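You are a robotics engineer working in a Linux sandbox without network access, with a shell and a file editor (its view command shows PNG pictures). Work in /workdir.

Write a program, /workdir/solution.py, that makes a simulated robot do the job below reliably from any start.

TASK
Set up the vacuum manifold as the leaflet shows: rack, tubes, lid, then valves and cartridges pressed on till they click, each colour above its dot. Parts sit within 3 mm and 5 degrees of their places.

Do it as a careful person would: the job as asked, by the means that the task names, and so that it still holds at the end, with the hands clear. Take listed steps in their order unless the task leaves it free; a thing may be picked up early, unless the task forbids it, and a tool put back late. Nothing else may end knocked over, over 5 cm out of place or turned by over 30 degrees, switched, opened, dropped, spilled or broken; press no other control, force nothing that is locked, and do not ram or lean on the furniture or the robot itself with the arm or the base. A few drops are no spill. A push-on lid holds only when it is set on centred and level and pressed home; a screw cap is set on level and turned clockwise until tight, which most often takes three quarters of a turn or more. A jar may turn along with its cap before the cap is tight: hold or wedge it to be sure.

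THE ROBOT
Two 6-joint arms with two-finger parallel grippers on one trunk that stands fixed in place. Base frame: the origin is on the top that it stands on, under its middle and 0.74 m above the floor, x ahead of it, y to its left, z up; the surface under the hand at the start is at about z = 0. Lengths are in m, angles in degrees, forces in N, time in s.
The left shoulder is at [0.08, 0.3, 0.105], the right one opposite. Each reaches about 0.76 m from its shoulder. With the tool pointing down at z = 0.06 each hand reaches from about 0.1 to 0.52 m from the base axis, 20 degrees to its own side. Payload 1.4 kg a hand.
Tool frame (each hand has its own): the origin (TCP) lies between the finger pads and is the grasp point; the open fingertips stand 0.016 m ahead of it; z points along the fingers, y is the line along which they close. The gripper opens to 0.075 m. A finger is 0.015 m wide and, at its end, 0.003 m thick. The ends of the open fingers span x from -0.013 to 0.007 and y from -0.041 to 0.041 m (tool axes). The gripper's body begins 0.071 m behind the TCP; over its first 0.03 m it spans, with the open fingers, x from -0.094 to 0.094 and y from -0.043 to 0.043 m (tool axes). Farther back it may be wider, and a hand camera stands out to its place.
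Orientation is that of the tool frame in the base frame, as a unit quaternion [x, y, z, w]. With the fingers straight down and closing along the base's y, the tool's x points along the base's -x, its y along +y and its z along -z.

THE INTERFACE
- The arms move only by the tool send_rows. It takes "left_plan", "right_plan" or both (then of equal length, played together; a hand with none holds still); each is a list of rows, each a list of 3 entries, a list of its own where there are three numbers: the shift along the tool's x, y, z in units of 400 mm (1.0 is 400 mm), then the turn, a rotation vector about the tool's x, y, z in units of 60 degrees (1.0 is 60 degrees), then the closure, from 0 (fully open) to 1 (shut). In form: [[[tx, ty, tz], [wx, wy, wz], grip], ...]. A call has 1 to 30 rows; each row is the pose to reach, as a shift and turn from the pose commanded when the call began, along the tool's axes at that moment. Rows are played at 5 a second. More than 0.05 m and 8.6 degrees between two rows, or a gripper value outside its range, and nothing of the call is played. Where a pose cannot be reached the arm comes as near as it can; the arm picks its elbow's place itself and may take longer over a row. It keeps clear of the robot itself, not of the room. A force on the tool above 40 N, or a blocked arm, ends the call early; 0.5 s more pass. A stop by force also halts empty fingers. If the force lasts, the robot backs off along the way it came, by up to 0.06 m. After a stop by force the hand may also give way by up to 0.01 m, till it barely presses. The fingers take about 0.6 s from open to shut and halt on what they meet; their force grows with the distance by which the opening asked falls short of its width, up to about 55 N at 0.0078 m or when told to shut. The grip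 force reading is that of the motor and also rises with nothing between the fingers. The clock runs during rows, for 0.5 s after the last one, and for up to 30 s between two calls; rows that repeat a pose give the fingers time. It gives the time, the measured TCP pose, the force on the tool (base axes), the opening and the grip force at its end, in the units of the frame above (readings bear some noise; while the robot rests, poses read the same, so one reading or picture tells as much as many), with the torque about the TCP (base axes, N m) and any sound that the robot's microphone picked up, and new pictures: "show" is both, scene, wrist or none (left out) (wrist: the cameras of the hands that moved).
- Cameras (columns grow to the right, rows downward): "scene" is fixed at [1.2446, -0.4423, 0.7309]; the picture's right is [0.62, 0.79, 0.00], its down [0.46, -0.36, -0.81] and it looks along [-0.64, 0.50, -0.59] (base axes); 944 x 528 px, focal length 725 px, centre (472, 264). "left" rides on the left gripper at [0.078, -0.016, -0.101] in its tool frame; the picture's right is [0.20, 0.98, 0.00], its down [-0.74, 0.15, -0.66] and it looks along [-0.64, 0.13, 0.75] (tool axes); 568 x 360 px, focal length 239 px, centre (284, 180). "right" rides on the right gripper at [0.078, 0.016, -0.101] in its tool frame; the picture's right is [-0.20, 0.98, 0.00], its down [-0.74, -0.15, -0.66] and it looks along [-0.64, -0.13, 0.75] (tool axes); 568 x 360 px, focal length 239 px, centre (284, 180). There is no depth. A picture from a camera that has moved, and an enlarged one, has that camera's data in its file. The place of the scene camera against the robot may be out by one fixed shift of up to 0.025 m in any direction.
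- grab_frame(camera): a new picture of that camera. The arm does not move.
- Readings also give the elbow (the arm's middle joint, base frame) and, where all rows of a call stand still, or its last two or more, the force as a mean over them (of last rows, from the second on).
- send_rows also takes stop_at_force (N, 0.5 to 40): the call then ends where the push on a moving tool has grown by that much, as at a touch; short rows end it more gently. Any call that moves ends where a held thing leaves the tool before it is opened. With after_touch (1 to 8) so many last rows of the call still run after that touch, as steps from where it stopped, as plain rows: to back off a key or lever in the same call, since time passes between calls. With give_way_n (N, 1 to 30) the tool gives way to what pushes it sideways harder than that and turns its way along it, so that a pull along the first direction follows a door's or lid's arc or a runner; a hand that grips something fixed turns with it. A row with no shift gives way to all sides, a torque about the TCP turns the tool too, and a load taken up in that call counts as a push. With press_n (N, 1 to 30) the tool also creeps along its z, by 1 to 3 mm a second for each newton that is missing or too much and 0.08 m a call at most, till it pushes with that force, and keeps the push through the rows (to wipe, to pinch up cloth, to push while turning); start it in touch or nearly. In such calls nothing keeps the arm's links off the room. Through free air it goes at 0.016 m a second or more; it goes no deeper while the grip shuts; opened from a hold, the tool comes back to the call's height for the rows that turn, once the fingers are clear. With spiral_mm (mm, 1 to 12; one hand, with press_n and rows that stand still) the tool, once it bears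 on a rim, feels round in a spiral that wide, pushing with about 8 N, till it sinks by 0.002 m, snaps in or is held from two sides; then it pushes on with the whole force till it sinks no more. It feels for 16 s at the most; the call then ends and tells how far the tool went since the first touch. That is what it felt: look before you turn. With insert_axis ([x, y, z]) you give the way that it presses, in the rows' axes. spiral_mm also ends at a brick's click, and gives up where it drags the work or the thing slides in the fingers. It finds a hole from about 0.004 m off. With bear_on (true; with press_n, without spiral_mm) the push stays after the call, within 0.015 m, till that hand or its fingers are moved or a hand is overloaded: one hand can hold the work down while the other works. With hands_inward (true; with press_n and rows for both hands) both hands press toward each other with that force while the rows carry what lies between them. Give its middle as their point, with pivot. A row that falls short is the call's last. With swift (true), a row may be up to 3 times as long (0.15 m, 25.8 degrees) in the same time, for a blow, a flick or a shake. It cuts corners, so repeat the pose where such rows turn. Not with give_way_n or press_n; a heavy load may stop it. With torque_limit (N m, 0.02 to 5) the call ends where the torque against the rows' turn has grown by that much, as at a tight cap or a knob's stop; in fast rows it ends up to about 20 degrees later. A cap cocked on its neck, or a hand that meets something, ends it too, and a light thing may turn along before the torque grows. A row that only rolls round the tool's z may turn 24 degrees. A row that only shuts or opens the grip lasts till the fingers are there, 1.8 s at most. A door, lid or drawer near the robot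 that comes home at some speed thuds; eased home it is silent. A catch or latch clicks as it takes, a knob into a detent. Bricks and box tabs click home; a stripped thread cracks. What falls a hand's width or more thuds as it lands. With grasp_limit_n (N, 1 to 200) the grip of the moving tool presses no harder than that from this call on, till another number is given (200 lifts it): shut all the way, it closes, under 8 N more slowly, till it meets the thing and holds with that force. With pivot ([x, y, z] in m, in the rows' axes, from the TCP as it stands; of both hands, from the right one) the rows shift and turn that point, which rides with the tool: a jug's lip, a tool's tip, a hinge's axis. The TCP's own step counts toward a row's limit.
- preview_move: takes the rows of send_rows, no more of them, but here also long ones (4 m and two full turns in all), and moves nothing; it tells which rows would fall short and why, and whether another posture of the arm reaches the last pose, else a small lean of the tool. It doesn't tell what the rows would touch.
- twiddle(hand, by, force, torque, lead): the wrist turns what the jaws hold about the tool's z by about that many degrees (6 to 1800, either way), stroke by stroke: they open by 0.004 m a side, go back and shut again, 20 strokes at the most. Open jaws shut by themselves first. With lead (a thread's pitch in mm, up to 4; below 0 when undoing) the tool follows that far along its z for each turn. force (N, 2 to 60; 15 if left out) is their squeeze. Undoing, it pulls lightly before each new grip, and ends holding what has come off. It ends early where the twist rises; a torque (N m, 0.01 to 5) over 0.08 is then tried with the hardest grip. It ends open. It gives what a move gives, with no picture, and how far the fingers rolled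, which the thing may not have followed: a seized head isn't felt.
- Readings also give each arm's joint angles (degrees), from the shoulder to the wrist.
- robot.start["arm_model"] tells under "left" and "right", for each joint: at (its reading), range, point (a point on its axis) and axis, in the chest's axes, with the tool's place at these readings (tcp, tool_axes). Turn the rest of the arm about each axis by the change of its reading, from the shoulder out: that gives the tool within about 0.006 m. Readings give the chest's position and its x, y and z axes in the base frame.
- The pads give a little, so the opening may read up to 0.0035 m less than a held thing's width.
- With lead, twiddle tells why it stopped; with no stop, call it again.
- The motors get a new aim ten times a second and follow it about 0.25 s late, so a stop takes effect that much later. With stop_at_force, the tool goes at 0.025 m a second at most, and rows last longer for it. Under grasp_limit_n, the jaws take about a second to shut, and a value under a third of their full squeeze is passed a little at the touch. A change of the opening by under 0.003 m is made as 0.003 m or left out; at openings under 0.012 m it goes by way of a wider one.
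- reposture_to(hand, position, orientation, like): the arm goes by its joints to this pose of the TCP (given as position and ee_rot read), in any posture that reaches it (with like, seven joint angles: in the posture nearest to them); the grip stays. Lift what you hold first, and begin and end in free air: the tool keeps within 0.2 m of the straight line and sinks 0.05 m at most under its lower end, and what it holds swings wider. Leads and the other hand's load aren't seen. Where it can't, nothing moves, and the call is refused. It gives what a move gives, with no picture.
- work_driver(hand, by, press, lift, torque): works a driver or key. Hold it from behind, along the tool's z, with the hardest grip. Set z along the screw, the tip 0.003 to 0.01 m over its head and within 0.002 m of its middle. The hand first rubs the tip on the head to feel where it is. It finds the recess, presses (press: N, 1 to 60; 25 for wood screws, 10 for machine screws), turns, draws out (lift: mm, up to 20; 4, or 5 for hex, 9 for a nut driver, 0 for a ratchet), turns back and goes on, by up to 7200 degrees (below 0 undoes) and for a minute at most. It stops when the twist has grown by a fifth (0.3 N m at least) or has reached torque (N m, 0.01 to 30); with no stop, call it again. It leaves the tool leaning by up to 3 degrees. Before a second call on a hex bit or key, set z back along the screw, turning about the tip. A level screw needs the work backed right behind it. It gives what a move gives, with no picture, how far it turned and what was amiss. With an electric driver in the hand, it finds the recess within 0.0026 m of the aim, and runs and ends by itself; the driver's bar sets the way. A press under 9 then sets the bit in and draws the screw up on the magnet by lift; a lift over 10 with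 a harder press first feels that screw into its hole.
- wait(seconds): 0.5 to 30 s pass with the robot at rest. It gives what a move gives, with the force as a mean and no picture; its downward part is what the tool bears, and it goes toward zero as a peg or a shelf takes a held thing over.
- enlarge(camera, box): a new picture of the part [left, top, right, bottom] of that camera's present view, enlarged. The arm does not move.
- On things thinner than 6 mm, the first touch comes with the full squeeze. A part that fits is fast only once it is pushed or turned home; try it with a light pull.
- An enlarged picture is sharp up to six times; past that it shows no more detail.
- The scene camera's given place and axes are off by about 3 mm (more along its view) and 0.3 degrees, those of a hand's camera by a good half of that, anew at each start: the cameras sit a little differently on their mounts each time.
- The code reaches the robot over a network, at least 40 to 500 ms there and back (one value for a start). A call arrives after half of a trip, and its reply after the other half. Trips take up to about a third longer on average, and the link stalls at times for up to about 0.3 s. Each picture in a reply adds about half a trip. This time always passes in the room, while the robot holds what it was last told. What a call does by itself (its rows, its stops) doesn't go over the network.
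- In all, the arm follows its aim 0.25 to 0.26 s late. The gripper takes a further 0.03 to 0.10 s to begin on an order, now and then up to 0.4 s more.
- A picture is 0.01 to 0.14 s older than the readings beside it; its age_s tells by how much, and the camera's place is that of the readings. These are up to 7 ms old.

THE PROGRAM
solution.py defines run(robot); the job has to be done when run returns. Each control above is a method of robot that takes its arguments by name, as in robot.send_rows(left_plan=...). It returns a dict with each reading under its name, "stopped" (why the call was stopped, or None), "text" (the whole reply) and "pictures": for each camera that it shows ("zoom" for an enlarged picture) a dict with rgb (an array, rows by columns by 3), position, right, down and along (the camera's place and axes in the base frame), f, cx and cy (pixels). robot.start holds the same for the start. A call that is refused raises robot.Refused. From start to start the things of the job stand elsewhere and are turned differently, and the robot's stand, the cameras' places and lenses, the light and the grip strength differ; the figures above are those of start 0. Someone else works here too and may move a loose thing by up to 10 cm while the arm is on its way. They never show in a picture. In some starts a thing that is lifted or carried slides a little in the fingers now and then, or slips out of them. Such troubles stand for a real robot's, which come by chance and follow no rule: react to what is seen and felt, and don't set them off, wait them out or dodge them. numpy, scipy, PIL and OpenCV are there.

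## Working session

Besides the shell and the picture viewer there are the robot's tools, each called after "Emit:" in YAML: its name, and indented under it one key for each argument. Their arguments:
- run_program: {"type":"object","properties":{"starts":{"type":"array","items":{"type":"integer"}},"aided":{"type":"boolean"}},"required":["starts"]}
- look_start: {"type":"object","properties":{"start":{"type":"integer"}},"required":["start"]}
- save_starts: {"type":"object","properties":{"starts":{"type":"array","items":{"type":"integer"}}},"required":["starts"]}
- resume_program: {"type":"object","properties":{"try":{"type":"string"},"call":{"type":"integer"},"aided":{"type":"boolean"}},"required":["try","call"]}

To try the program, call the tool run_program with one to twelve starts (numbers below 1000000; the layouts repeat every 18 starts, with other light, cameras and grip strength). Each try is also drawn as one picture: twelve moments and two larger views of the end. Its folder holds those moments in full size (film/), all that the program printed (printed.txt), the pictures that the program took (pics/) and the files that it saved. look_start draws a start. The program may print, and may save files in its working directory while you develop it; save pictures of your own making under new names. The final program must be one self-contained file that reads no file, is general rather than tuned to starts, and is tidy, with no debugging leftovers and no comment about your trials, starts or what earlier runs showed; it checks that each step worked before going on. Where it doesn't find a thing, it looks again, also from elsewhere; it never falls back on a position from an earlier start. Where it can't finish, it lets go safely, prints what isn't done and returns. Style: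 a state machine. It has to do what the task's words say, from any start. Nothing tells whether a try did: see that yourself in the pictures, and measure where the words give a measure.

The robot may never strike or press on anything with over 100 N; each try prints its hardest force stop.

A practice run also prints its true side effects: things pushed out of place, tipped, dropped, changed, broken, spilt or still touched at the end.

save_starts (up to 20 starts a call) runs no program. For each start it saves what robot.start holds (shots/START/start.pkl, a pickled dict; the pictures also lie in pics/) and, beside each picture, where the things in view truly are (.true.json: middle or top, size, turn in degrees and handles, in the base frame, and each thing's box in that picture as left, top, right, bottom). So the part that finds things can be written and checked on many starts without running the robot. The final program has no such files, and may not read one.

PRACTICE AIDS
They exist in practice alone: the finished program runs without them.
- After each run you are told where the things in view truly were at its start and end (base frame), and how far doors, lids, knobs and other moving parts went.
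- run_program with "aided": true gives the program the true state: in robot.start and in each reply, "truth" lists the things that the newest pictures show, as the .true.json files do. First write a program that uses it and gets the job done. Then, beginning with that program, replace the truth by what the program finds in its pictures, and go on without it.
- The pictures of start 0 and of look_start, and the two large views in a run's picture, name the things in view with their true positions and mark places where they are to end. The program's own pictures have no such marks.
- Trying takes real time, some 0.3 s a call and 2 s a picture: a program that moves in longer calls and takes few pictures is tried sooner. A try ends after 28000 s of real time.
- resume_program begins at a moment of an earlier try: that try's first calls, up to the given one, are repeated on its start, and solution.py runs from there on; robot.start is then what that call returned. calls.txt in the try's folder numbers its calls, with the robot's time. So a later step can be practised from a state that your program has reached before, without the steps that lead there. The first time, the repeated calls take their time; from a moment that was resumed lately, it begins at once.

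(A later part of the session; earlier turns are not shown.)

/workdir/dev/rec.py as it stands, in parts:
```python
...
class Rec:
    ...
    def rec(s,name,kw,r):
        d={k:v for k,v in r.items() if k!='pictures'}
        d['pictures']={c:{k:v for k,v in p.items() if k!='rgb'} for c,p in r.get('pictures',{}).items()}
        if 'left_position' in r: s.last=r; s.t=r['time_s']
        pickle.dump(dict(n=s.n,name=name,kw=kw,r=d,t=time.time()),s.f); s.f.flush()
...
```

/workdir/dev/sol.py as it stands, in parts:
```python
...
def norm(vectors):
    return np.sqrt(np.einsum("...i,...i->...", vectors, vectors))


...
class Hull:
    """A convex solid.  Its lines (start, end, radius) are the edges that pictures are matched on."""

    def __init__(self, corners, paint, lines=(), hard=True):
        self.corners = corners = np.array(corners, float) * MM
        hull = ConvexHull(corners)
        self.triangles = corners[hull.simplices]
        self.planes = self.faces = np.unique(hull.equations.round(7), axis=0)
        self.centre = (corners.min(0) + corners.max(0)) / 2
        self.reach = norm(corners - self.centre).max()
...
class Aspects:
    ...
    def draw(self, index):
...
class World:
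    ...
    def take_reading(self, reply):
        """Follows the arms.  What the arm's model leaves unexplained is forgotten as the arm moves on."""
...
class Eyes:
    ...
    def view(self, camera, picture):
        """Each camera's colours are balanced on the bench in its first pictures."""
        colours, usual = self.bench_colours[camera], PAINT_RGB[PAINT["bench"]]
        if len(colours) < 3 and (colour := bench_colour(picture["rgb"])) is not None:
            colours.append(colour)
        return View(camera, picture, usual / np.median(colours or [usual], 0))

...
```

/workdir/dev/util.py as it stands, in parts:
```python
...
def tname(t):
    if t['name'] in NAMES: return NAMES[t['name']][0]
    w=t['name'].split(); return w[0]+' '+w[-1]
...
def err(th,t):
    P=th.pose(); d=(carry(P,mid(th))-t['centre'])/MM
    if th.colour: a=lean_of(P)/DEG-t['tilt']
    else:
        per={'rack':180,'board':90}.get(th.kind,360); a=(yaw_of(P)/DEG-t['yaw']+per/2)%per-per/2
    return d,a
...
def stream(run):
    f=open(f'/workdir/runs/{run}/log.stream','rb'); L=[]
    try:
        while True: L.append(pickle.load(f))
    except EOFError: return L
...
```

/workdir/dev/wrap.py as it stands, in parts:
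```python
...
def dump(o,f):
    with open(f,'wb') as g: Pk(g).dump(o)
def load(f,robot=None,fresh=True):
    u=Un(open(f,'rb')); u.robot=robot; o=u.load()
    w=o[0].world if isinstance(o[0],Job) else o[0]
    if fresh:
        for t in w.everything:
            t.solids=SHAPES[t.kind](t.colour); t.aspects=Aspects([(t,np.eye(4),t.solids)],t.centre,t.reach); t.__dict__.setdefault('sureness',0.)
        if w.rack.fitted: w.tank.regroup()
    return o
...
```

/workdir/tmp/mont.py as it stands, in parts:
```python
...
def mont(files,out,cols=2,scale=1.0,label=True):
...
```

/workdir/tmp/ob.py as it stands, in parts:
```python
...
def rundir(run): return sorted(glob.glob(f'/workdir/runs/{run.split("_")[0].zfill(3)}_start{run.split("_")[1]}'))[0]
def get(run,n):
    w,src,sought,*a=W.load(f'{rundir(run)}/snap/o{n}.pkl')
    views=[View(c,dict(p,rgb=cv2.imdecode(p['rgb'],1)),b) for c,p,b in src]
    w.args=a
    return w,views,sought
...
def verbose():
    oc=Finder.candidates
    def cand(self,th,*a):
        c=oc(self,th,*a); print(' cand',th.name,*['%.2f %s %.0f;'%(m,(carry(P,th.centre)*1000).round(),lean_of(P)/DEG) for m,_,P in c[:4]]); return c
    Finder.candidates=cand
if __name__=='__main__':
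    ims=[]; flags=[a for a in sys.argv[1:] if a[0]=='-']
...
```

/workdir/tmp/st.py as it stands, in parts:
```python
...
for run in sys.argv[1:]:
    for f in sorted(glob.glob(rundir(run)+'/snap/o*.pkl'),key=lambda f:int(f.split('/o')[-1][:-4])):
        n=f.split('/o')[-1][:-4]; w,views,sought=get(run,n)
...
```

```bash
cd /workdir; sort -k2 -n tmp/mem.txt | tail -2; tail -n1 runs/014_*/trace.txt; cat runs/014_start14/trace.txt | cut -c1-230 | head -90
```

```text
02:29:08 1709 1.54 332 331 330 285 157 155 
02:29:48 1887 1.61 331 329 326 305 293 218 
==> runs/014_start0/trace.txt <==
[667 1457s] END ['lid', 'rack', 'red tube', 'yellow tube', 'green tube', 'blue tube', 'red cartridge', 'yellow cartridge', 'green cartridge', 'blue cartridge', 'red valve', 'yellow valve', 'green valve', 'blue valve'] real 2733 cpu 193

==> runs/014_start1/trace.txt <==
[608 1177s] END ['lid', 'rack', 'red tube', 'yellow tube', 'green tube', 'blue tube', 'red cartridge', 'yellow cartridge', 'green cartridge', 'blue cartridge', 'red valve', 'yellow valve', 'green valve', 'blue valve'] real 2300 cpu 192

==> runs/014_start14/trace.txt <==
[179 453s] END ['rack'] real 958 cpu 126

==> runs/014_start15/trace.txt <==
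[527 1135s] END ['lid', 'rack', 'red tube', 'yellow tube', 'green tube', 'blue tube', 'green cartridge', 'blue cartridge', 'red valve', 'yellow valve', 'green valve', 'blue valve'] real 2117 cpu 159

==> runs/014_start16/trace.txt <==
[674 1454s] END ['lid', 'rack', 'red tube', 'yellow tube', 'green tube', 'blue tube', 'red cartridge', 'yellow cartridge', 'green cartridge', 'blue cartridge', 'red valve', 'yellow valve', 'green valve', 'blue valve'] real 2701 cpu 224

==> runs/014_start5/trace.txt <==
[605 1208s] END ['lid', 'rack', 'red tube', 'yellow tube', 'green tube', 'blue tube', 'red cartridge', 'yellow cartridge', 'green cartridge', 'blue cartridge', 'red valve', 'yellow valve', 'green valve', 'blue valve'] real 2387 cpu 167
[0 0s] SURVEY   
[5 14s]   look 0.8s left hand [0. 0. 0.] 
[9 14s]   look 16.4s left hand [-1.1  2.  -6.9] 
[9 14s] SURVEY   
[15 40s]   look 5.2s left hand [ 2.9 -2.8  3.8]  stand@bench [284.5  24.2  23. ] l0.0 y3.4; tank@bench [634.6 -31.2  62. ] l0.0 y-8.4; lid@bench [551.9 296.6  33.5] l0.7 y0.2; rack@bench [551.1 173.2  56.7] l0.8 y-0.9; board@bench
[15 40s] SURVEY   
[23 66s]   look 3.9s left hand [ 0.8  4.4 -7.5]  red valve@bench [186.8 161.2   7.9] l97.5 y-35.1;
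[23 66s] SURVEY   
[29 80s]   look 4.2s left hand [1.6 3.4 2.4]  red tube@bench [129.5 -53.7   7.8] l90.0 y34.1;
[29 80s] SURVEY   
[35 98s]   look 4.6s left hand [ 1.   2.3 -2.3]  red tube@bench [169.1 -67.8   7.8] l90.0 y-40.5;
[35 98s] SURVEY   
[35 98s] CHOOSE   (real 217 cpu 40)
[35 98s] SEARCH   
[43 124s]   look 2.9s left hand [ 1.9  0.8 -0.7] 
[43 124s] CHOOSE   (real 264 cpu 43)
[43 124s] SEARCH   
[49 135s]   look 2.7s left hand [0.4 0.3 0.2] 
[49 135s] CHOOSE   (real 290 cpu 46)
[49 135s] REACH rack  
[53 147s]   look 1.1s left hand [ 0.4  0.3 -0.6] 
[53 147s] GRASP  rack@bench [550.  172.9  58.5] l0.6 y-0.1 left slant 67 at [-5.4  0.  91.1] open 30 cost 1.2 q [-21.  13. 121. -20. -19.  -7.] 
[54 150s]   settle 0.9 in 1
[57 156s]   settle 0.4 in 2
[59 161s] CARRY  w 13.3 
[60 163s] send_rows TEXT [] stopped in row 5 (left hand): the held thing left the tool; the commanded pose is now the measured one
[60 163s] !! Setback: the left arm stopped in row 5 (left hand): the held thing left the tool; the commanded pose is now the measured one
[60 163s] RECOVER   
[60 163s] CHOOSE   (real 335 cpu 49)
[60 163s] SEARCH   
[67 174s]   look 5.2s left hand [ 1.6  0.3 -0.6]  rack@bench [565.9 154.8  57.8] l0.2 y-3.8;
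[67 174s] CHOOSE   (real 363 cpu 54)
[67 174s] REACH rack  
[71 189s]   look 1.0s left hand [ 0.2  0.4 -0.8] 
[71 189s] GRASP  rack@bench [565.9 154.   58.3] l0.4 y-3.5 left slant 67 at [-10.9   0.   93.5] open 30 cost 1.5 q [-22.  16. 116. -18. -17.  -7.] 
[71 189s]   settle 1.0 in 0
[73 195s]   settle 0.5 in 1
[75 199s] CARRY  w 13.3 
[76 205s] ALIGN   
[81 213s]   look 0.5s left hand [ 0.1 -0.3 -1.4]  inhand [-0.2  0.  -0.   0.2  0.   0.1];
[85 221s]   settle 1.3 in 4
[88 221s]   look 0.5s left hand [ 0.4 -0.7 -2.1]  inhand [ 0.1 -0.  -0.3 -0.  -0.   0. ];
[92 229s]   settle 1.0 in 4
[92 229s] INSERT  off [ -0.6   0.2 117.9   0.8   0.3  -0. ] 
[94 236s] RELEASE  off [-0.6 -1.2 13.   0.1 -0.2 -0.1] 
[97 240s] VERIFY   
[100 240s]   look 1.5s left hand [ 0.3 -0.1 -0.5] 
[100 240s] CHOOSE   (real 520 cpu 60)
[100 240s] REACH blue tube  
[104 253s]   look 1.1s left hand [ 2.1 -0.3 -1.1] 
[104 253s] GRASP  blue tube@bench [120.4  17.9   8. ] l89.6 y-97.2 left slant 90 at [-13.  -0.  82.] open 34 cost 3.6 q [-86.  22. 103.  54.  -6.  11.] 
[104 253s]   settle 0.9 in 0
[105 257s]   settle 0.7 in 0
[107 262s] CARRY  w 14.6 
[109 272s] ALIGN   
[113 277s]   look 0.4s left hand [-1.7 -0.7 -0.9]  inhand [-0.7 -0.  -1.8  0.  -0.4 -0. ];
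[117 285s]   settle 1.9 in 4
[120 285s]   look 0.4s left hand [-0.5 -0.7 -0.5]  inhand [ 0.3  0.   0.2 -0.  -0.6 -0. ];
[124 293s]   settle 0.8 in 4
[124 293s] INSERT  off [ 0.3  0.4 62.8  0.1  1.2 -0. ] 
[125 295s] RELEASE  off [ 0.5  0.5 44.4  0.2 -0.1  0. ] 
[128 300s] VERIFY   
[131 300s]   look 1.5s left hand [-0. -0.  0.]  blue tube@bench [687.3 -53.1  91.1] l101.3 y138.0;
[131 300s] !! Setback: the blue tube doesn't sit in its place
[131 300s] RECOVER   
[131 300s] SURVEY   
[131 300s] CHOOSE   (real 659 cpu 67)
[131 300s] REACH blue tube  
[131 300s] INSPECT   
[134 312s]   look 1.0s left hand [-0.  -0.1 -0. ] 
[134 312s] CHOOSE   (real 681 cpu 71)
[134 312s] REACH blue tube  
[134 312s] INSPECT   
[136 312s]   look 1.0s left hand [-0. -0.  0.] 
[136 312s] CHOOSE   (real 694 cpu 75)
[136 312s] REACH blue tube  
[136 312s] INSPECT   
[140 331s]   look 1.0s left hand [ 0.3  1.3 -0.3]  blue tube@bench [695.6 -55.2  94.4] l92.5 y143.6;
[140 331s] CHOOSE   (real 723 cpu 79)
[140 331s] REACH blue tube  
[140 331s] INSPECT   
[144 346s]   look 1.1s left hand [-0.  -0.2  0. ]  blue tube@bench [696.1 -58.8  92.1] l83.7 y139.6;
[144 346s] CHOOSE   (real 751 cpu 83)
[144 346s] REACH blue tube  
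[144 346s] INSPECT   
[146 346s]   look 1.1s left hand [0. 0. 0.] 
[146 346s] CHOOSE   (real 765 cpu 87)
[146 346s] REACH blue tube  
[146 346s] INSPECT   
[148 346s]   look 1.0s left hand [ 0. -0.  0.] 
```

View /workdir/runs/014_start0/film.png

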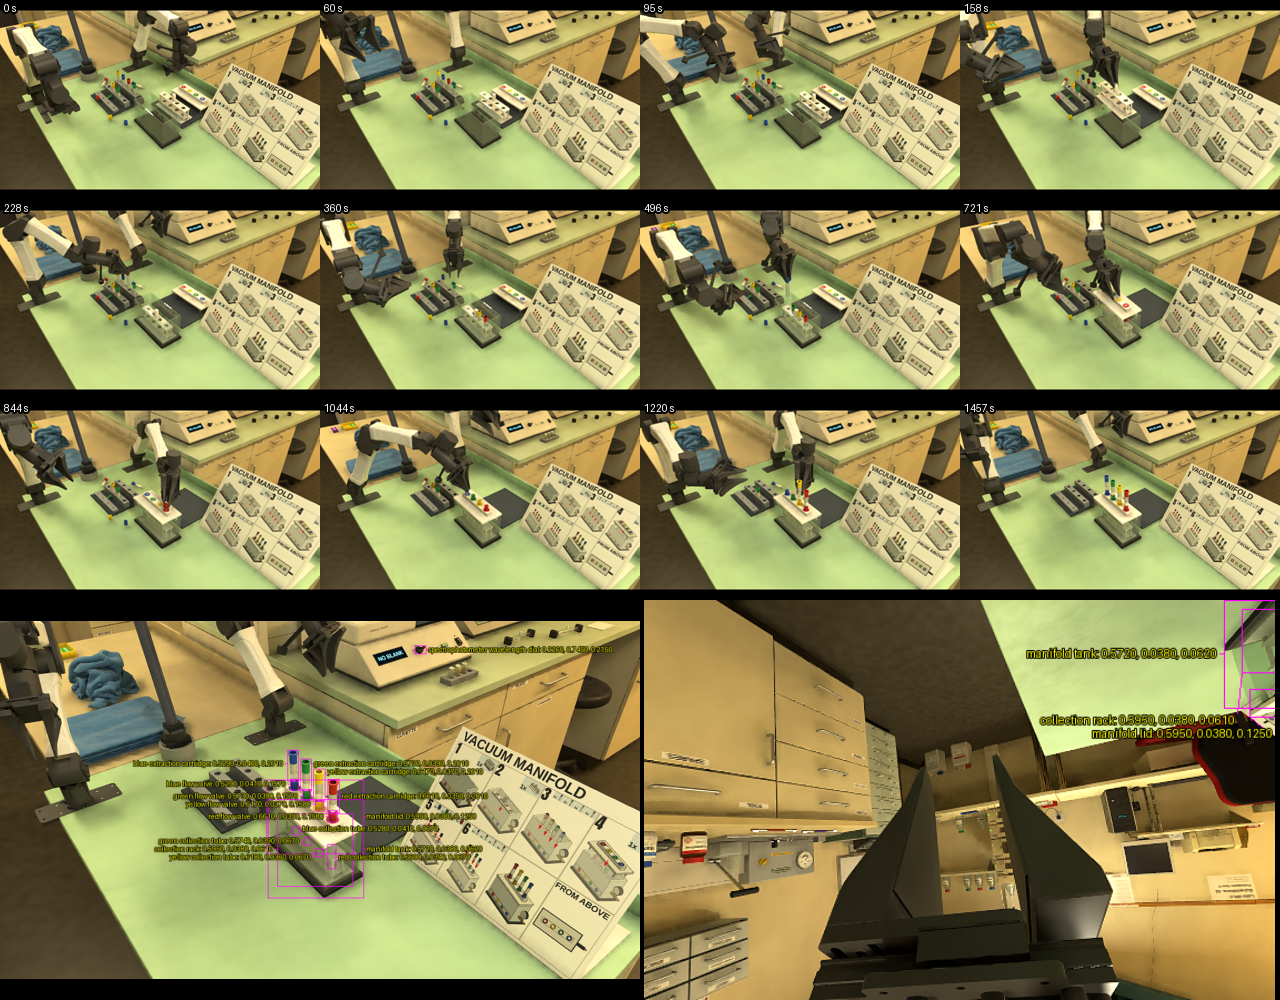

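```bash
cd /workdir && grep -m1 'stand@bench' runs/014_start14/trace.txt | tr ';' '\n'; python3 tmp/ob.py -v 14_14:5,9 | cut -c1-220
```

```text
[15 40s]   look 5.2s left hand [ 2.9 -2.8  3.8]  stand@bench [284.5  24.2  23. ] l0.0 y3.4
 tank@bench [634.6 -31.2  62. ] l0.0 y-8.4
 lid@bench [551.9 296.6  33.5] l0.7 y0.2
 rack@bench [551.1 173.2  56.7] l0.8 y-0.9
 board@bench [553.  239.8   3.9] l0.0 y-0.0
 red tube@bench [167.9 -66.4   7.8] l89.9 y-39.6
 yellow tube@bench [244.1 -26.3  31.7] l96.7 y-110.4
 green tube@stand [358.7  90.7  58. ] l0.1 y-51.0
 blue tube@bench [125.1  16.7   7.9] l89.8 y-98.3
 red cartridge@bench [409.   33.5   8.8] l87.4 y-82.5
 green cartridge@stand [310.2  25.8  44.5] l0.2 y-172.5
 yellow valve@bench [367.6 -76.1  14.5] l0.1 y-101.2
 green valve@bench [ 222.1 -112.8   14.5] l0.0 y179.1
 blue valve@bench [269.8 217.8  12. ] l89.5 y-36.4

 cand stand 0.47 [305.  37.  23.] 0; 0.35 [298.  37.  23.] 0; 0.21 [294.  46.  23.] 0; 0.19 [316.  37.  23.] 0;
found ['stand'] sure {}
14_14 5 0.7s ['stand@bench [293.9  40.8  23. ] l0.0 y3.2']
 cand tank 1.51 [635. -31.  62.] 0; 1.23 [589. -21.  62.] 0; 0.22 [594. 197.  62.] 0; 0.10 [578. 238.  62.] 0;
 cand lid 1.03 [556. 300.  31.] 2; 0.70 [555. 294.  29.] 5; 0.26 [666. 249.  36.] 3; 0.23 [685. 279.  31.] 0;
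 cand rack 1.58 [556. 173.  55.] 3; 1.14 [613. 167.  68.] 7; 0.79 [754. 221.  64.] 5; 0.77 [696. 197.  55.] 3;
 cand leaflet 0.50 [875. 220. 130.] 0; 0.37 [864. 215. 130.] 0; 0.14 [996. 232. 130.] 0; 0.08 [1057.  113.  130.] 0;
 cand board -0.12 [564. 265.   4.] 0; -0.29 [562. 300.   4.] 0; -0.30 [545. 280.   4.] 0; -0.40 [569. 305.   4.] 0;
 cand red tube 1.82 [ 234. -108.    8.] 90; 1.74 [171. -68.   8.] 90; 1.71 [410. -28.   8.] 90; 1.68 [408.  47.   8.] 90;
 cand yellow tube 1.98 [220. -93.  17.] 77; 1.80 [248. -26.  34.] 101; 1.80 [213. -90.  23.] 90; 1.57 [247. -26.  17.] 76;
 cand green tube 1.78 [363.  92.  58.] 0; 1.21 [194. -97.  16.] 90; 1.10 [342.  17.  50.] 62; 0.75 [ 183. -101.    8.] 90;
 cand blue tube 2.51 [130.  18.   8.] 90; 2.42 [124.  18.   8.] 90; 2.38 [124. -56.   8.] 90; 2.38 [114. -55.   8.] 90;
 cand red cartridge 1.41 [412.  35.   7.] 87; 1.35 [411.  34.   9.] 87; 0.27 [793. 209.   9.] 87; 0.22 [746. 272.   9.] 87;
 cand yellow cartridge 0.23 [688. 307.  21.] 110; 0.14 [710. 322.   9.] 87; 0.14 [729. 284.   9.] 87; 0.06 [693. 314.   9.] 87;
 cand green cartridge 0.70 [314.  27.  45.] 0; 0.25 [668. 317.  18.] 103; 0.19 [660. 332.   9.] 87; 0.06 [654. 284.  13.] 91;
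 cand blue cartridge 0.29 [654. 279.   9.] 87; 0.25 [652. 271.  16.] 101; 0.22 [656. 320.   9.] 87; 0.19 [656. 321.  16.] 98;
 cand red valve 1.05 [412.  13.   8.] 90; 1.02 [412.  14.   8.] 90; 0.98 [412.  13.   9.] 89; 0.95 [414.  14.  10.] 100;
 cand yellow valve 1.76 [370. -75.  15.] 0; 1.28 [371. -75.  23.] 180; 0.82 [367. -73.  15.] 180; 0.82 [364. -72.  13.] 69;
 cand green valve 1.17 [ 226. -112.   14.] 0; 0.80 [ 214. -107.    8.] 90; 0.76 [ 216. -108.    8.] 77; 0.74 [ 217. -108.    8.] 77;
 cand blue valve 0.78 [280. 213.  14.] 0; 0.72 [271. 221.   8.] 78; 0.71 [272. 219.   9.] 85; 0.63 [277. 216.  15.] 180;
found ['tank', 'lid', 'rack', 'red tube', 'yellow tube', 'green tube', 'blue tube', 'green cartridge', 'yellow valve', 'green valve', 'blue valve'] sure {'tank': 191, 'lid': 106, 'yellow valve': 21, 'green valve': 15, 'b
14_14 9 14.2s ['stand@bench [288.5  25.3  22.9] l0.0 y3.3', 'tank@bench [638.2 -30.6  62. ] l0.0 y-8.5', 'lid@bench [554.6 299.5  31.6] l0.9 y0.2', 'rack@bench [554.  175.1  55.2] l1.3 y-1.4', 'red tube@bench [171.3 -65.
```

View /workdir/tmp/m.png

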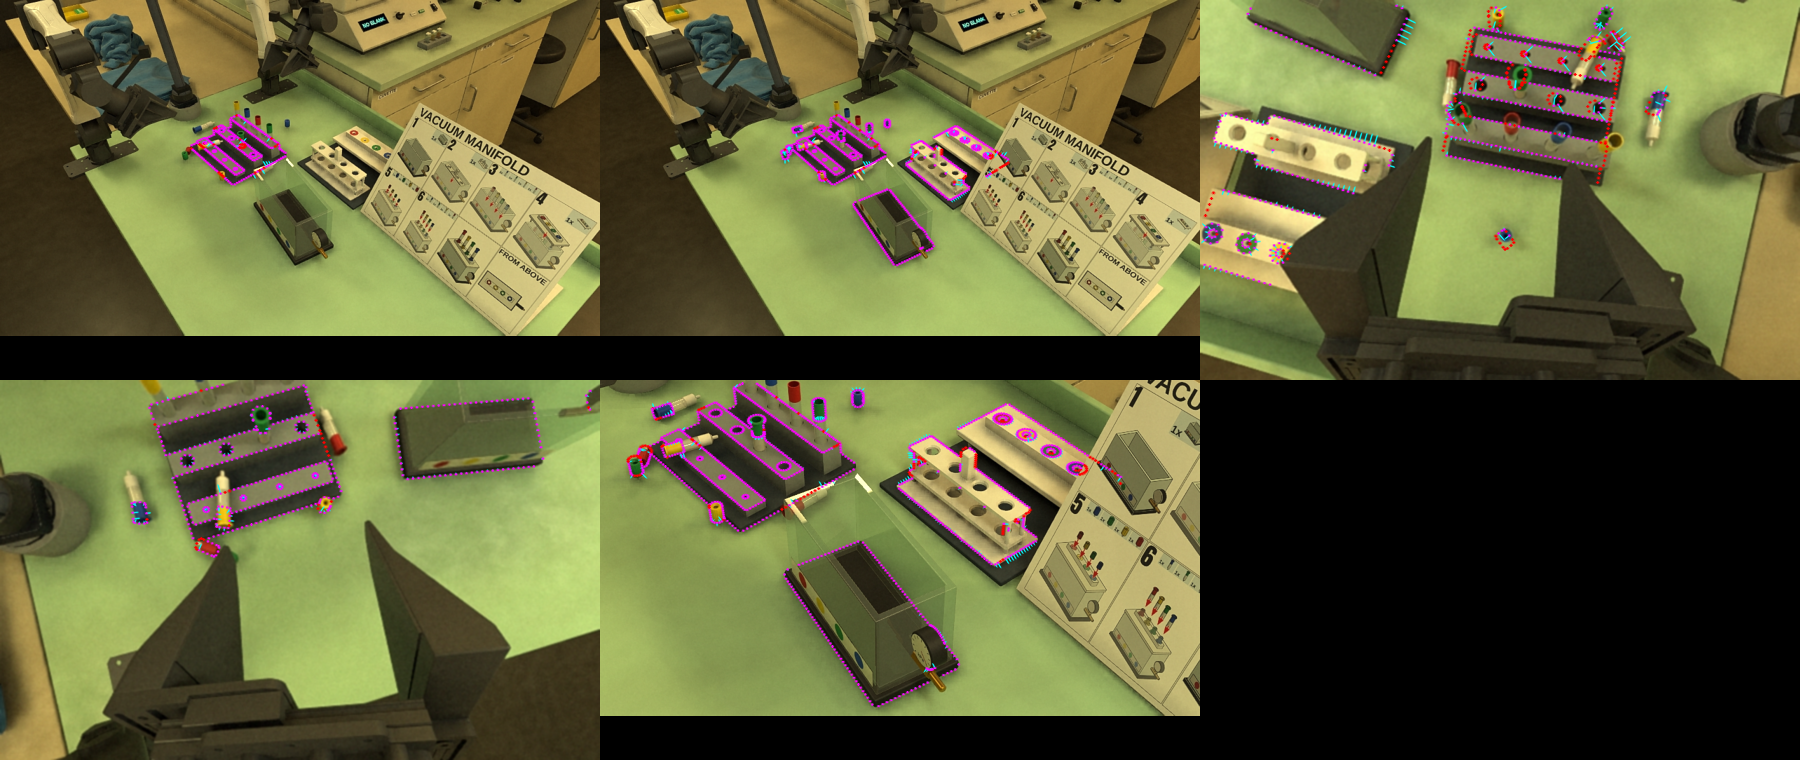

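```bash
cd /workdir && for s in 0 1 16; do echo == $s; grep -n -B7 -A7 '!! Setback' runs/014_start$s/trace.txt | cut -d: -f2- | sed 's/^[0-9]*-//' | cut -c1-210; done
```

```text
== 0
[204 451s]   settle 0.4 in 1
[206 456s] CARRY  w 15.2 
[208 465s] ALIGN   
[212 470s]   look 0.9s left hand [-0.9 -2.   0.8]  inhand [-1.  -0.  -1.5  0.  -0.5  0. ];
[216 480s]   settle 2.9 in 4
[219 480s]   look 0.8s left hand [-0.  -0.8 -0.2]  inhand [-0.1 -0.   0.1  0.  -0.2  0. ];
[219 480s] BACK_OUT  off [-0.3 -1.4 60.4  0.7  5.1 -0. ] 
[219 480s] !! Setback: a pose is out of the left arm's reach
[219 480s] RECOVER   
[219 480s] CARRY  w 15.2 
[221 490s] ALIGN   
[225 495s]   look 0.9s left hand [ 0.8  1.7 -0.4]  inhand [ 0.  -0.  -0.  -0.   0.5  0. ];
[229 505s]   settle 3.0 in 4
[232 505s]   look 1.0s left hand [ 0.  -0.3  0.5]  inhand [-0.2 -0.   0.3  0.   0.  -0. ];
[232 505s] BACK_OUT  off [-0.4  0.1 60.5  0.8  5.4 -0. ] 
[232 505s] !! Setback: a pose is out of the left arm's reach
[232 505s] RECOVER   
[232 505s] CARRY  w 15.2 
[234 515s] ALIGN   
[238 520s]   look 1.1s left hand [ 0.5  0.4 -0. ]  inhand [-0.  -0.  -0.1  0.  -0.1 -0. ];
[242 530s]   settle 2.4 in 4
[245 530s]   look 1.0s left hand [ 0.1 -0.6 -0.1]  inhand [ 0.  -0.  -0.   0.   0.2  0. ];
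[245 530s] BACK_OUT  off [ 0.4 -0.4 61.6  0.4  4.2 -0. ] 
[245 530s] !! Setback: a pose is out of the left arm's reach
[245 530s] RECOVER   
[245 530s] CARRY  w 15.2 
[246 535s] ALIGN   
[249 535s]   look 0.9s left hand [-0.6 -2.  -0.1]  inhand [ 0.2 -0.  -0.4  0.   0.1 -0. ];
[253 545s]   settle 2.8 in 4
[256 545s]   look 0.9s left hand [0.8 1.8 0.2]  inhand [-0.2  0.   0.3  0.  -0.2 -0. ];
[260 554s]   settle 2.4 in 4
== 1
[153 324s]   settle 0.4 in 1
[155 329s] CARRY  w 15.0 
[158 343s] ALIGN   
[162 348s]   look 0.7s left hand [-0.3 -3.2  0.5]  inhand [-1.9 -0.  -1.7 -0.   0.4  0. ];
[166 355s]   settle 2.8 in 4
[169 355s]   look 0.7s left hand [-0.4 -0.7 -0.3]  inhand [-0.1  0.   0.  -0.   0.5  0. ];
[169 355s] BACK_OUT  off [-1.7 -0.6 60.1  0.4  5.8 -0. ] 
[169 355s] !! Setback: a pose is out of the left arm's reach
[169 355s] RECOVER   
[169 355s] CARRY  w 15.0 
[170 359s] ALIGN   
[173 359s]   look 0.6s left hand [-0.3 -0.8  0. ]  inhand [ 0.1  0.  -0.  -0.  -0.5  0. ];
[177 367s]   settle 2.3 in 4
[180 367s]   look 0.6s left hand [ 0.2 -0.8  0. ]  inhand [ 0.1 -0.  -0.2 -0.   0.2  0. ];
[184 374s]   settle 2.3 in 4
-
[277 549s]   look 1.4s right hand [-0.2 -0.4 -0.1] 
[277 549s] REACH blue valve  
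[280 553s]   look 1.5s right hand [-0.1 -0.3  0.3] 
[280 553s] GRASP  blue valve@bench [ 148.5 -157.5    7.5] l84.3 y-13.2 right slant 90 at [-11.   0.  18.] open 34 cost 0.8 q [ 49. -16. 143.  51.   4.  62.] 
[280 553s]   settle 0.7 in 0
[281 557s]   settle 0.6 in 0
 the held thing left the tool; the commanded pose is now the measured one
[283 561s] !! Setback: the right arm stopped in row 10 (right hand): the held thing left the tool; the commanded pose is now the measured one
[283 561s] RECOVER   
[283 561s] CHOOSE   (real 1214 cpu 104)
[283 561s] SEARCH   
[290 573s]   look 2.5s right hand [-0.6 -0.  -0.1]  blue valve@bench [ 257.6 -190.     8.6] l98.2 y159.2;
[290 573s] CHOOSE   (real 1233 cpu 107)
[290 573s] REACH blue valve  
[295 589s]   look 1.1s right hand [-0.1 -0.5 -0.6] 
== 16
[159 363s]   settle 0.3 in 1
[161 368s] CARRY  w 15.1 
[163 377s] ALIGN   
[167 383s]   look 0.6s left hand [-0.6 -1.9  1.1]  inhand [-1.2  0.  -1.5 -0.  -0.3  0. ];
[171 391s]   settle 2.3 in 4
[174 391s]   look 0.6s left hand [ 0.7  1.1 -0.5]  inhand [-0.1 -0.   0.4 -0.   0.   0. ];
[174 391s] BACK_OUT  off [ 1.7  1.6 62.3  0.8  4.  -0. ] 
[174 391s] !! Setback: a pose is out of the left arm's reach
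[174 391s] RECOVER   
[174 391s] CARRY  w 15.1 
[176 401s] ALIGN   
[180 406s]   look 0.6s left hand [ 0.3 -0.4 -0.3]  inhand [-0.2  0.   0.1 -0.  -0.2  0. ];
[184 415s]   settle 2.7 in 4
[187 415s]   look 0.7s left hand [-0.8 -1.7 -0.1]  inhand [ 0.2 -0.  -0.3  0.   0.   0. ];
[191 423s]   settle 2.5 in 4
-
[218 483s] REACH red tube  
[221 486s]   look 1.1s right hand [ 1.1  0.5 -0.5]  red tube@bench [ 231.8 -221.9    7.9] l89.8 y16.3;
[221 486s] REACH red tube  
[224 490s]   look 1.1s right hand [ 0.2  0.1 -0. ] 
[224 490s] GRASP  red tube@bench [ 231.9 -221.5    7.9] l89.6 y16.0 right slant 82 at [-11.2   0.   92.6] open 34 cost 1.9 q [ 21.  15. 115.  58.  -1.   5.] 
[224 490s]   settle 0.7 in 0
[225 494s]   settle 0.9 in 0
[226 496s] !! Setback: the fingers missed the red tube
[226 496s] RECOVER   
[229 501s] SURVEY   
[229 501s] CHOOSE   (real 1108 cpu 95)
[229 501s] SEARCH   
[235 512s]   look 3.6s right hand [-0.5 -0.1  0.2]  red tube@stand [319.9  83.   58. ] l0.1 y-36.7; red cartridge@bench [ 242.6 -220.6    8.1] l86.5 y21.4; blue cartridge@bench [125.7  66.4   8.1] l86.6 y55.5;
[235 512s] CHOOSE   (real 1132 cpu 99)
[235 512s] REACH red tube  
-
[242 536s]   settle 0.5 in 2
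[244 541s] CARRY  w 15.1 
[245 548s] ALIGN   
[249 551s]   look 1.0s left hand [-0.3 -2.1  0.8]  inhand [-0.8 -0.  -1.1  0.   0.6 -0. ];
[253 560s]   settle 2.8 in 4
[256 560s]   look 0.9s left hand [-0.4 -0.5 -0. ]  inhand [-0.2  0.   0.2 -0.   0.5  0. ];
[256 560s] BACK_OUT  off [-0.8  0.4 62.8  1.2  5.7 -0.1] 
[256 560s] !! Setback: a pose is out of the left arm's reach
[256 560s] RECOVER   
[256 560s] CARRY  w 15.1 
[257 564s] ALIGN   
[260 564s]   look 0.9s left hand [ 0.1 -0.9 -0. ]  inhand [-0.1  0.  -0.  -0.   0.  -0. ];
[264 573s]   settle 3.0 in 4
[267 573s]   look 0.9s left hand [-0.1 -0.6  0.6]  inhand [-0.1  0.   0.2 -0.   0.4  0. ];
[271 582s]   settle 3.1 in 4
-
[336 708s]   look 2.5s right hand [-0.4  0.4 -0.4] 
[336 708s] CHOOSE   (real 1471 cpu 125)
[336 708s] REACH blue valve  
[341 725s]   look 0.8s right hand [-2.   1.4 -0.6] 
[341 725s] GRASP  blue valve@bench [134.7  84.3   7.3] l90.5 y59.1 right slant 90 at [-13.  -0.  18.] open 34 cost 1.8 q [73. 39. 76. 64. -8. 14.] 
[342 728s]   settle 0.7 in 1
[345 734s]   settle 1.3 in 2
[346 736s] !! Setback: the fingers missed the blue valve
[346 736s] RECOVER   
[349 740s] SURVEY   
[349 740s] CHOOSE   (real 1504 cpu 127)
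[349 740s] SEARCH   
[356 755s]   look 4.0s right hand [-0.9  0.2 -0.2]  red cartridge@bench [ 244.1 -223.6    8.3] l86.5 y28.4; blue cartridge@bench [120.6  66.4   8.5] l87.1 y62.1; blue valve@bench [420.   44.2  14.5] l0.0 y-145.
[356 755s] CHOOSE   (real 1527 cpu 131)
[356 755s] REACH blue valve  
```

```bash
cd /workdir && grep -B6 -A9 -m2 '!! Setback' runs/014_start15/trace.txt | cut -c1-210; for s in 0 1 5 15 16; do echo $s $(grep -o '\] [A-Z_]\+ ' runs/014_start$s/trace.txt | sort | uniq -c | tr -d ']' | tr '\n' ' ' | tr -s ' '); done
```

```text
[216 472s] REACH lid  
[220 486s]   look 0.8s left hand [ 1.  -0.3 -0.4] 
[220 486s] GRASP  lid@bench [543.9 340.4  35.2] l0.5 y-158.3 left slant 35 at [ 7.9 -0.  54.4] open 46 cost 4.0 q [  2.  29.  87.  32. -12. -16.] 
[220 486s]   settle 0.6 in 0
[221 490s]   settle 0.6 in 0
[223 493s] send_rows TEXT [] stopped in row 6 (left hand): the held thing left the tool; the commanded pose is now the measured one
[223 493s] !! Setback: the left arm stopped in row 6 (left hand): the held thing left the tool; the commanded pose is now the measured one
[223 493s] RECOVER   
[223 493s] CHOOSE   (real 1045 cpu 80)
[223 493s] SEARCH   
[230 507s]   look 2.9s left hand [0.2 0.2 0.2]  lid@bench [540.  341.8  34.8] l3.6 y-158.2;
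[230 507s] CHOOSE   (real 1069 cpu 83)
[230 507s] REACH lid  
[234 522s]   look 0.9s left hand [ 0.7 -1.3 -1.4] 
[234 522s] GRASP  lid@bench [539.9 342.4  34.2] l3.5 y-157.9 left slant 42 at [ 8.8  0.  53.3] open 46 cost 4.3 q [  3.  23.  98.  20. -10. -17.] 
[235 525s]   settle 0.9 in 1
--
[518 1106s] REACH yellow cartridge  
[522 1123s]   look 1.0s right hand [ 0.7 -0.5 -0.2] 
[522 1123s] GRASP  yellow cartridge@stand [264.1  20.4  44.3] l0.0 y-20.2 right slant -40 at [ 5.5 -0.  51.7] open 34 cost 4.0 q [ 82.  23. 106.  51.  39. -88.] 
[523 1127s]   settle 0.8 in 1
[525 1131s]   settle 0.3 in 1
[527 1135s] CARRY  w 14.3 
[527 1135s] !! Setback: the right arm has no free path
[527 1135s] RECOVER   
[527 1135s] CARRY  w 14.3 
[527 1135s] !! Setback: the right arm has no free path
[527 1135s] RECOVER   
[527 1135s] CARRY  w 14.3 
[527 1135s] !! Setback: the right arm has no free path
[527 1135s] RECOVER   
[527 1135s] CARRY  w 14.3 
[527 1135s] !! Setback: the right arm has no free path
0 18 ALIGN 4 BACK_OUT 24 CARRY 17 CHOOSE 1 END 20 GRASP 6 INSERT 6 LAY_DOWN 1 LEAVE 8 PRESS 21 REACH 3 RECOVER 14 RELEASE 1 REVIEW 2 SEARCH 6 SURVEY 14 VERIFY
1 17 ALIGN 3 BACK_OUT 18 CARRY 19 CHOOSE 1 END 16 GRASP 6 INSERT 1 LAY_DOWN 1 LEAVE 9 PRESS 20 REACH 2 RECOVER 14 RELEASE 1 REVIEW 3 SEARCH 6 SURVEY 14 VERIFY
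5 14 ALIGN 18 CARRY 17 CHOOSE 1 END 18 GRASP 6 INSERT 4 LAY_DOWN 1 LEAVE 8 PRESS 18 REACH 14 RELEASE 1 REVIEW 2 SEARCH 6 SURVEY 14 VERIFY
15 12 ALIGN 20 CARRY 17 CHOOSE 1 END 17 GRASP 6 INSERT 3 LAY_DOWN 6 PRESS 17 REACH 6 RECOVER 12 RELEASE 3 SEARCH 6 SURVEY 12 VERIFY
16 16 ALIGN 2 BACK_OUT 22 CARRY 22 CHOOSE 1 END 22 GRASP 6 INSERT 1 INSPECT 6 LAY_DOWN 1 LEAVE 8 PRESS 27 REACH 4 RECOVER 14 RELEASE 1 REVIEW 4 SEARCH 8 SURVEY 14 VERIFY
```

```bash
cd /workdir && cat > tmp/sv.py <<'E'
"""replays the survey of runs offline: sv.py 14_0 14_1 ... [-v] [-d N] """
from ob import *
class Fake:
    Refused=ValueError
def survey(run,draw_at=None,verb=False):
    d=rundir(run); L=stream(d.split('/')[-1]); ns=sorted(int(f.split('/o')[-1][:-4]) for f in glob.glob(d+'/snap/o*.pkl'))[:6]
    T={}
    for l in L:
        if l['n']<=ns[-1]:
            for t in l['r'].get('truth',[]): T[tname(t)]=t
    r=Fake(); r.start=L[0]['r']
    for c,p in r.start['pictures'].items(): p['rgb']=np.zeros((528,944,3) if c=='scene' else (360,568,3),np.uint8)
    job=Job(r); w=job.world; state=dict(k=0,n=0)
    def travel_to(goal): pass
    for a in job.arms.values(): a.travel_to=travel_to
    ims=[]; t0=time.process_time()
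    for k,n in enumerate(ns[1:]):
        for l in L[state['n']+1:n+1]:
            if 'left_position' in l['r']: w.take_reading(l['r'])
        state['n']=n
        _,src,*_=W.load(f'{d}/snap/o{n}.pkl',fresh=False); pics=[(c,dict(p,rgb=cv2.imdecode(p['rgb'],1))) for c,p,b in src]; made=[]
        def whole(cam): made.append(job.eyes.view(*[p for p in pics if p[0]==cam][0])); return made[-1]
        def close(cam,*a): made.append(job.eyes.view(*pics[-1])); return made[-1]
        job.eyes.whole,job.eyes.close_up=whole,close
        job.survey()
        if verb: print('  after',k,report(w,T))
        if draw_at is not None and k in draw_at: ims+=[draw(w,v,600/v.size[0]) for v in made[-3:]]
    print(run,'%.0fs'%(time.process_time()-t0),report(w,T),flush=True)
    W.dump((job,'choose'),f'/workdir/tmp/j{run}.pkl')
    return ims
def report(w,T):
    out=[]; E={}
    for th in w.everything:
        if not th.known: out.append('NO '+th.name)
        elif th.name in T: E[th]=err(th,T[th.name])
    off=np.median([d for d,a in E.values()],0)*(1,1,0)
    for th,(d,a) in E.items():
        if norm(d-off)>3.5 or abs(a)>(7 if th.colour else 2.5): out.append('%s %s %.0f'%(th.name,np.rint(d-off).astype(int),a))
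    return 'off %s sure %s '%(off[:2].round(1),[round(t.sureness) for t in w.everything if t.kind in('tank','lid','valve')])+'; '.join(out)
if __name__=='__main__':
    a=sys.argv[1:]; dr=None
    if '-d' in a: i=a.index('-d'); dr=[int(x) for x in a[i+1].split(',')]; del a[i:i+2]
    if '-c' in a: verbose()
    ims=sum((survey(x,dr,'-v' in a) for x in a if x[0]!='-'),[])
    if ims: mont(ims,'/workdir/tmp/m.png',3)
E
(python3 tmp/sv.py 14_0 14_1 14_5 > tmp/p1.txt &  python3 tmp/sv.py 14_15 14_16 > tmp/p2.txt; python3 tmp/sv.py 14_14 -d 1,2,3,4 >> tmp/p2.txt; wait); cat tmp/p1.txt tmp/p2.txt
```

```text
14_0 22s off [5.7 1. ] sure [320, 182, 60, 114, 17, 116] NO leaflet; lid [-6  7 -5] 1
14_15 23s off [0.2 0.3] sure [232, 186, 91, 111, 102, 32] NO leaflet; NO board
14_14 25s off [-3.   0.6] sure [210, 181, 41, 112, 84, 83] NO leaflet; NO yellow cartridge; NO blue cartridge; yellow tube [  19 -178  -36] 83; blue tube [-136  -69  -50] 90Traceback (most recent call last):
  File "/workdir/tmp/sv.py", line 44, in <module>
    ims=sum((survey(x,dr,'-v' in a) for x in a if x[0]!='-'),[])
  File "/workdir/tmp/sv.py", line 44, in <genexpr>
    ims=sum((survey(x,dr,'-v' in a) for x in a if x[0]!='-'),[])
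             ~~~~~~^^^^^^^^^^^^^^^^
  File "/workdir/tmp/sv.py", line 29, in survey
    W.dump((job,'choose'),f'/workdir/tmp/j{run}.pkl')
    ~~~~~~^^^^^^^^^^^^^^^^^^^^^^^^^^^^^^^^^^^^^^^^^^^
  File "/workdir/dev/wrap.py", line 17, in dump
    with open(f,'wb') as g: Pk(g).dump(o)
                            ~~~~~~~~~~^^^
AttributeError: Can't get local object 'survey.<locals>.whole'
Traceback (most recent call last):
  File "/workdir/tmp/sv.py", line 44, in <module>
    ims=sum((survey(x,dr,'-v' in a) for x in a if x[0]!='-'),[])
  File "/workdir/tmp/sv.py", line 44, in <genexpr>
    ims=sum((survey(x,dr,'-v' in a) for x in a if x[0]!='-'),[])
             ~~~~~~^^^^^^^^^^^^^^^^
  File "/workdir/tmp/sv.py", line 29, in survey
    W.dump((job,'choose'),f'/workdir/tmp/j{run}.pkl')
    ~~~~~~^^^^^^^^^^^^^^^^^^^^^^^^^^^^^^^^^^^^^^^^^^^
  File "/workdir/dev/wrap.py", line 17, in dump
    with open(f,'wb') as g: Pk(g).dump(o)
                            ~~~~~~~~~~^^^
AttributeError: Can't get local object 'survey.<locals>.whole'
Traceback (most recent call last):
  File "/workdir/tmp/sv.py", line 44, in <module>
    ims=sum((survey(x,dr,'-v' in a) for x in a if x[0]!='-'),[])
  File "/workdir/tmp/sv.py", line 44, in <genexpr>
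    ims=sum((survey(x,dr,'-v' in a) for x in a if x[0]!='-'),[])
             ~~~~~~^^^^^^^^^^^^^^^^
  File "/workdir/tmp/sv.py", line 29, in survey
    W.dump((job,'choose'),f'/workdir/tmp/j{run}.pkl')
    ~~~~~~^^^^^^^^^^^^^^^^^^^^^^^^^^^^^^^^^^^^^^^^^^^
  File "/workdir/dev/wrap.py", line 17, in dump
    with open(f,'wb') as g: Pk(g).dump(o)
                            ~~~~~~~~~~^^^
AttributeError: Can't get local object 'survey.<locals>.whole'
```

View /workdir/tmp/m.png

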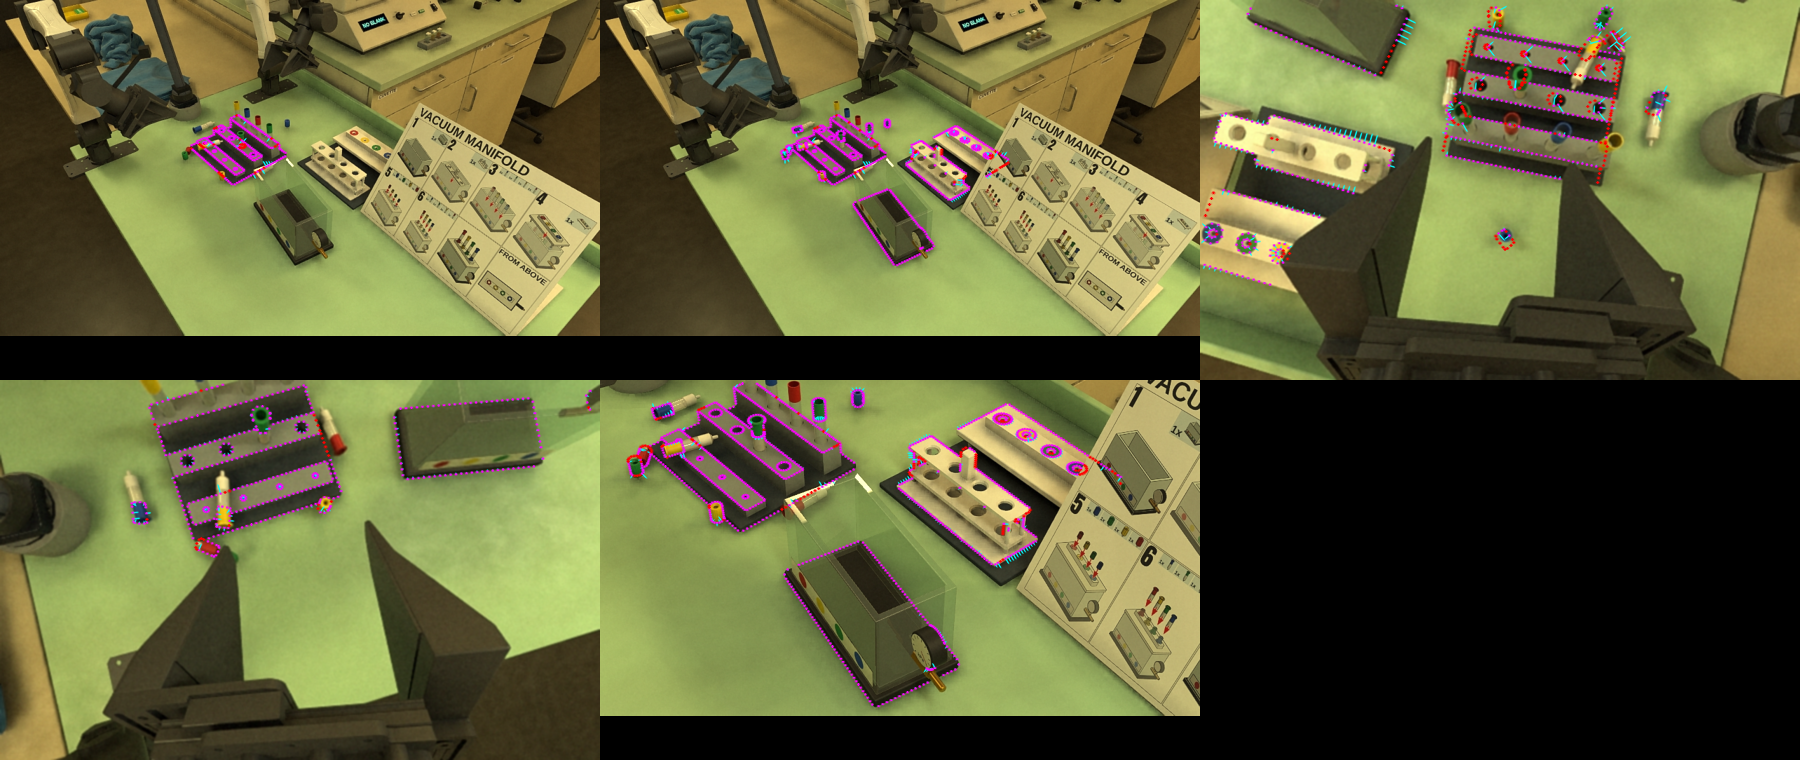

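```bash
cd /workdir && sed -i "s|    W.dump((job,'choose')|    del job.eyes.whole,job.eyes.close_up\n    for a in job.arms.values(): del a.travel_to; a.robot=None\n    job.robot=job.eyes.robot=None\n    W.dump((job,'choose')|" tmp/sv.py && python3 tmp/sv.py 14_0 -v -d 0,1,2,3,4
```

```text
  after 0 off [8.8 0.8] sure [320, 74, 17, 19, 5, 26] NO leaflet; lid [-7  8 -5] 1
  after 1 off [7.3 1.7] sure [320, 119, 34, 45, 9, 52] NO leaflet; lid [-7  8 -6] 1
  after 2 off [6.7 0.8] sure [320, 182, 41, 63, 14, 70] NO leaflet; lid [-7  8 -5] 1
  after 3 off [5.7 1.2] sure [320, 182, 53, 96, 15, 97] NO leaflet; lid [-6  7 -5] 1
  after 4 off [5.7 1. ] sure [320, 182, 60, 114, 17, 116] NO leaflet; lid [-6  7 -5] 1
14_0 21s off [5.7 1. ] sure [320, 182, 60, 114, 17, 116] NO leaflet; lid [-6  7 -5] 1
```

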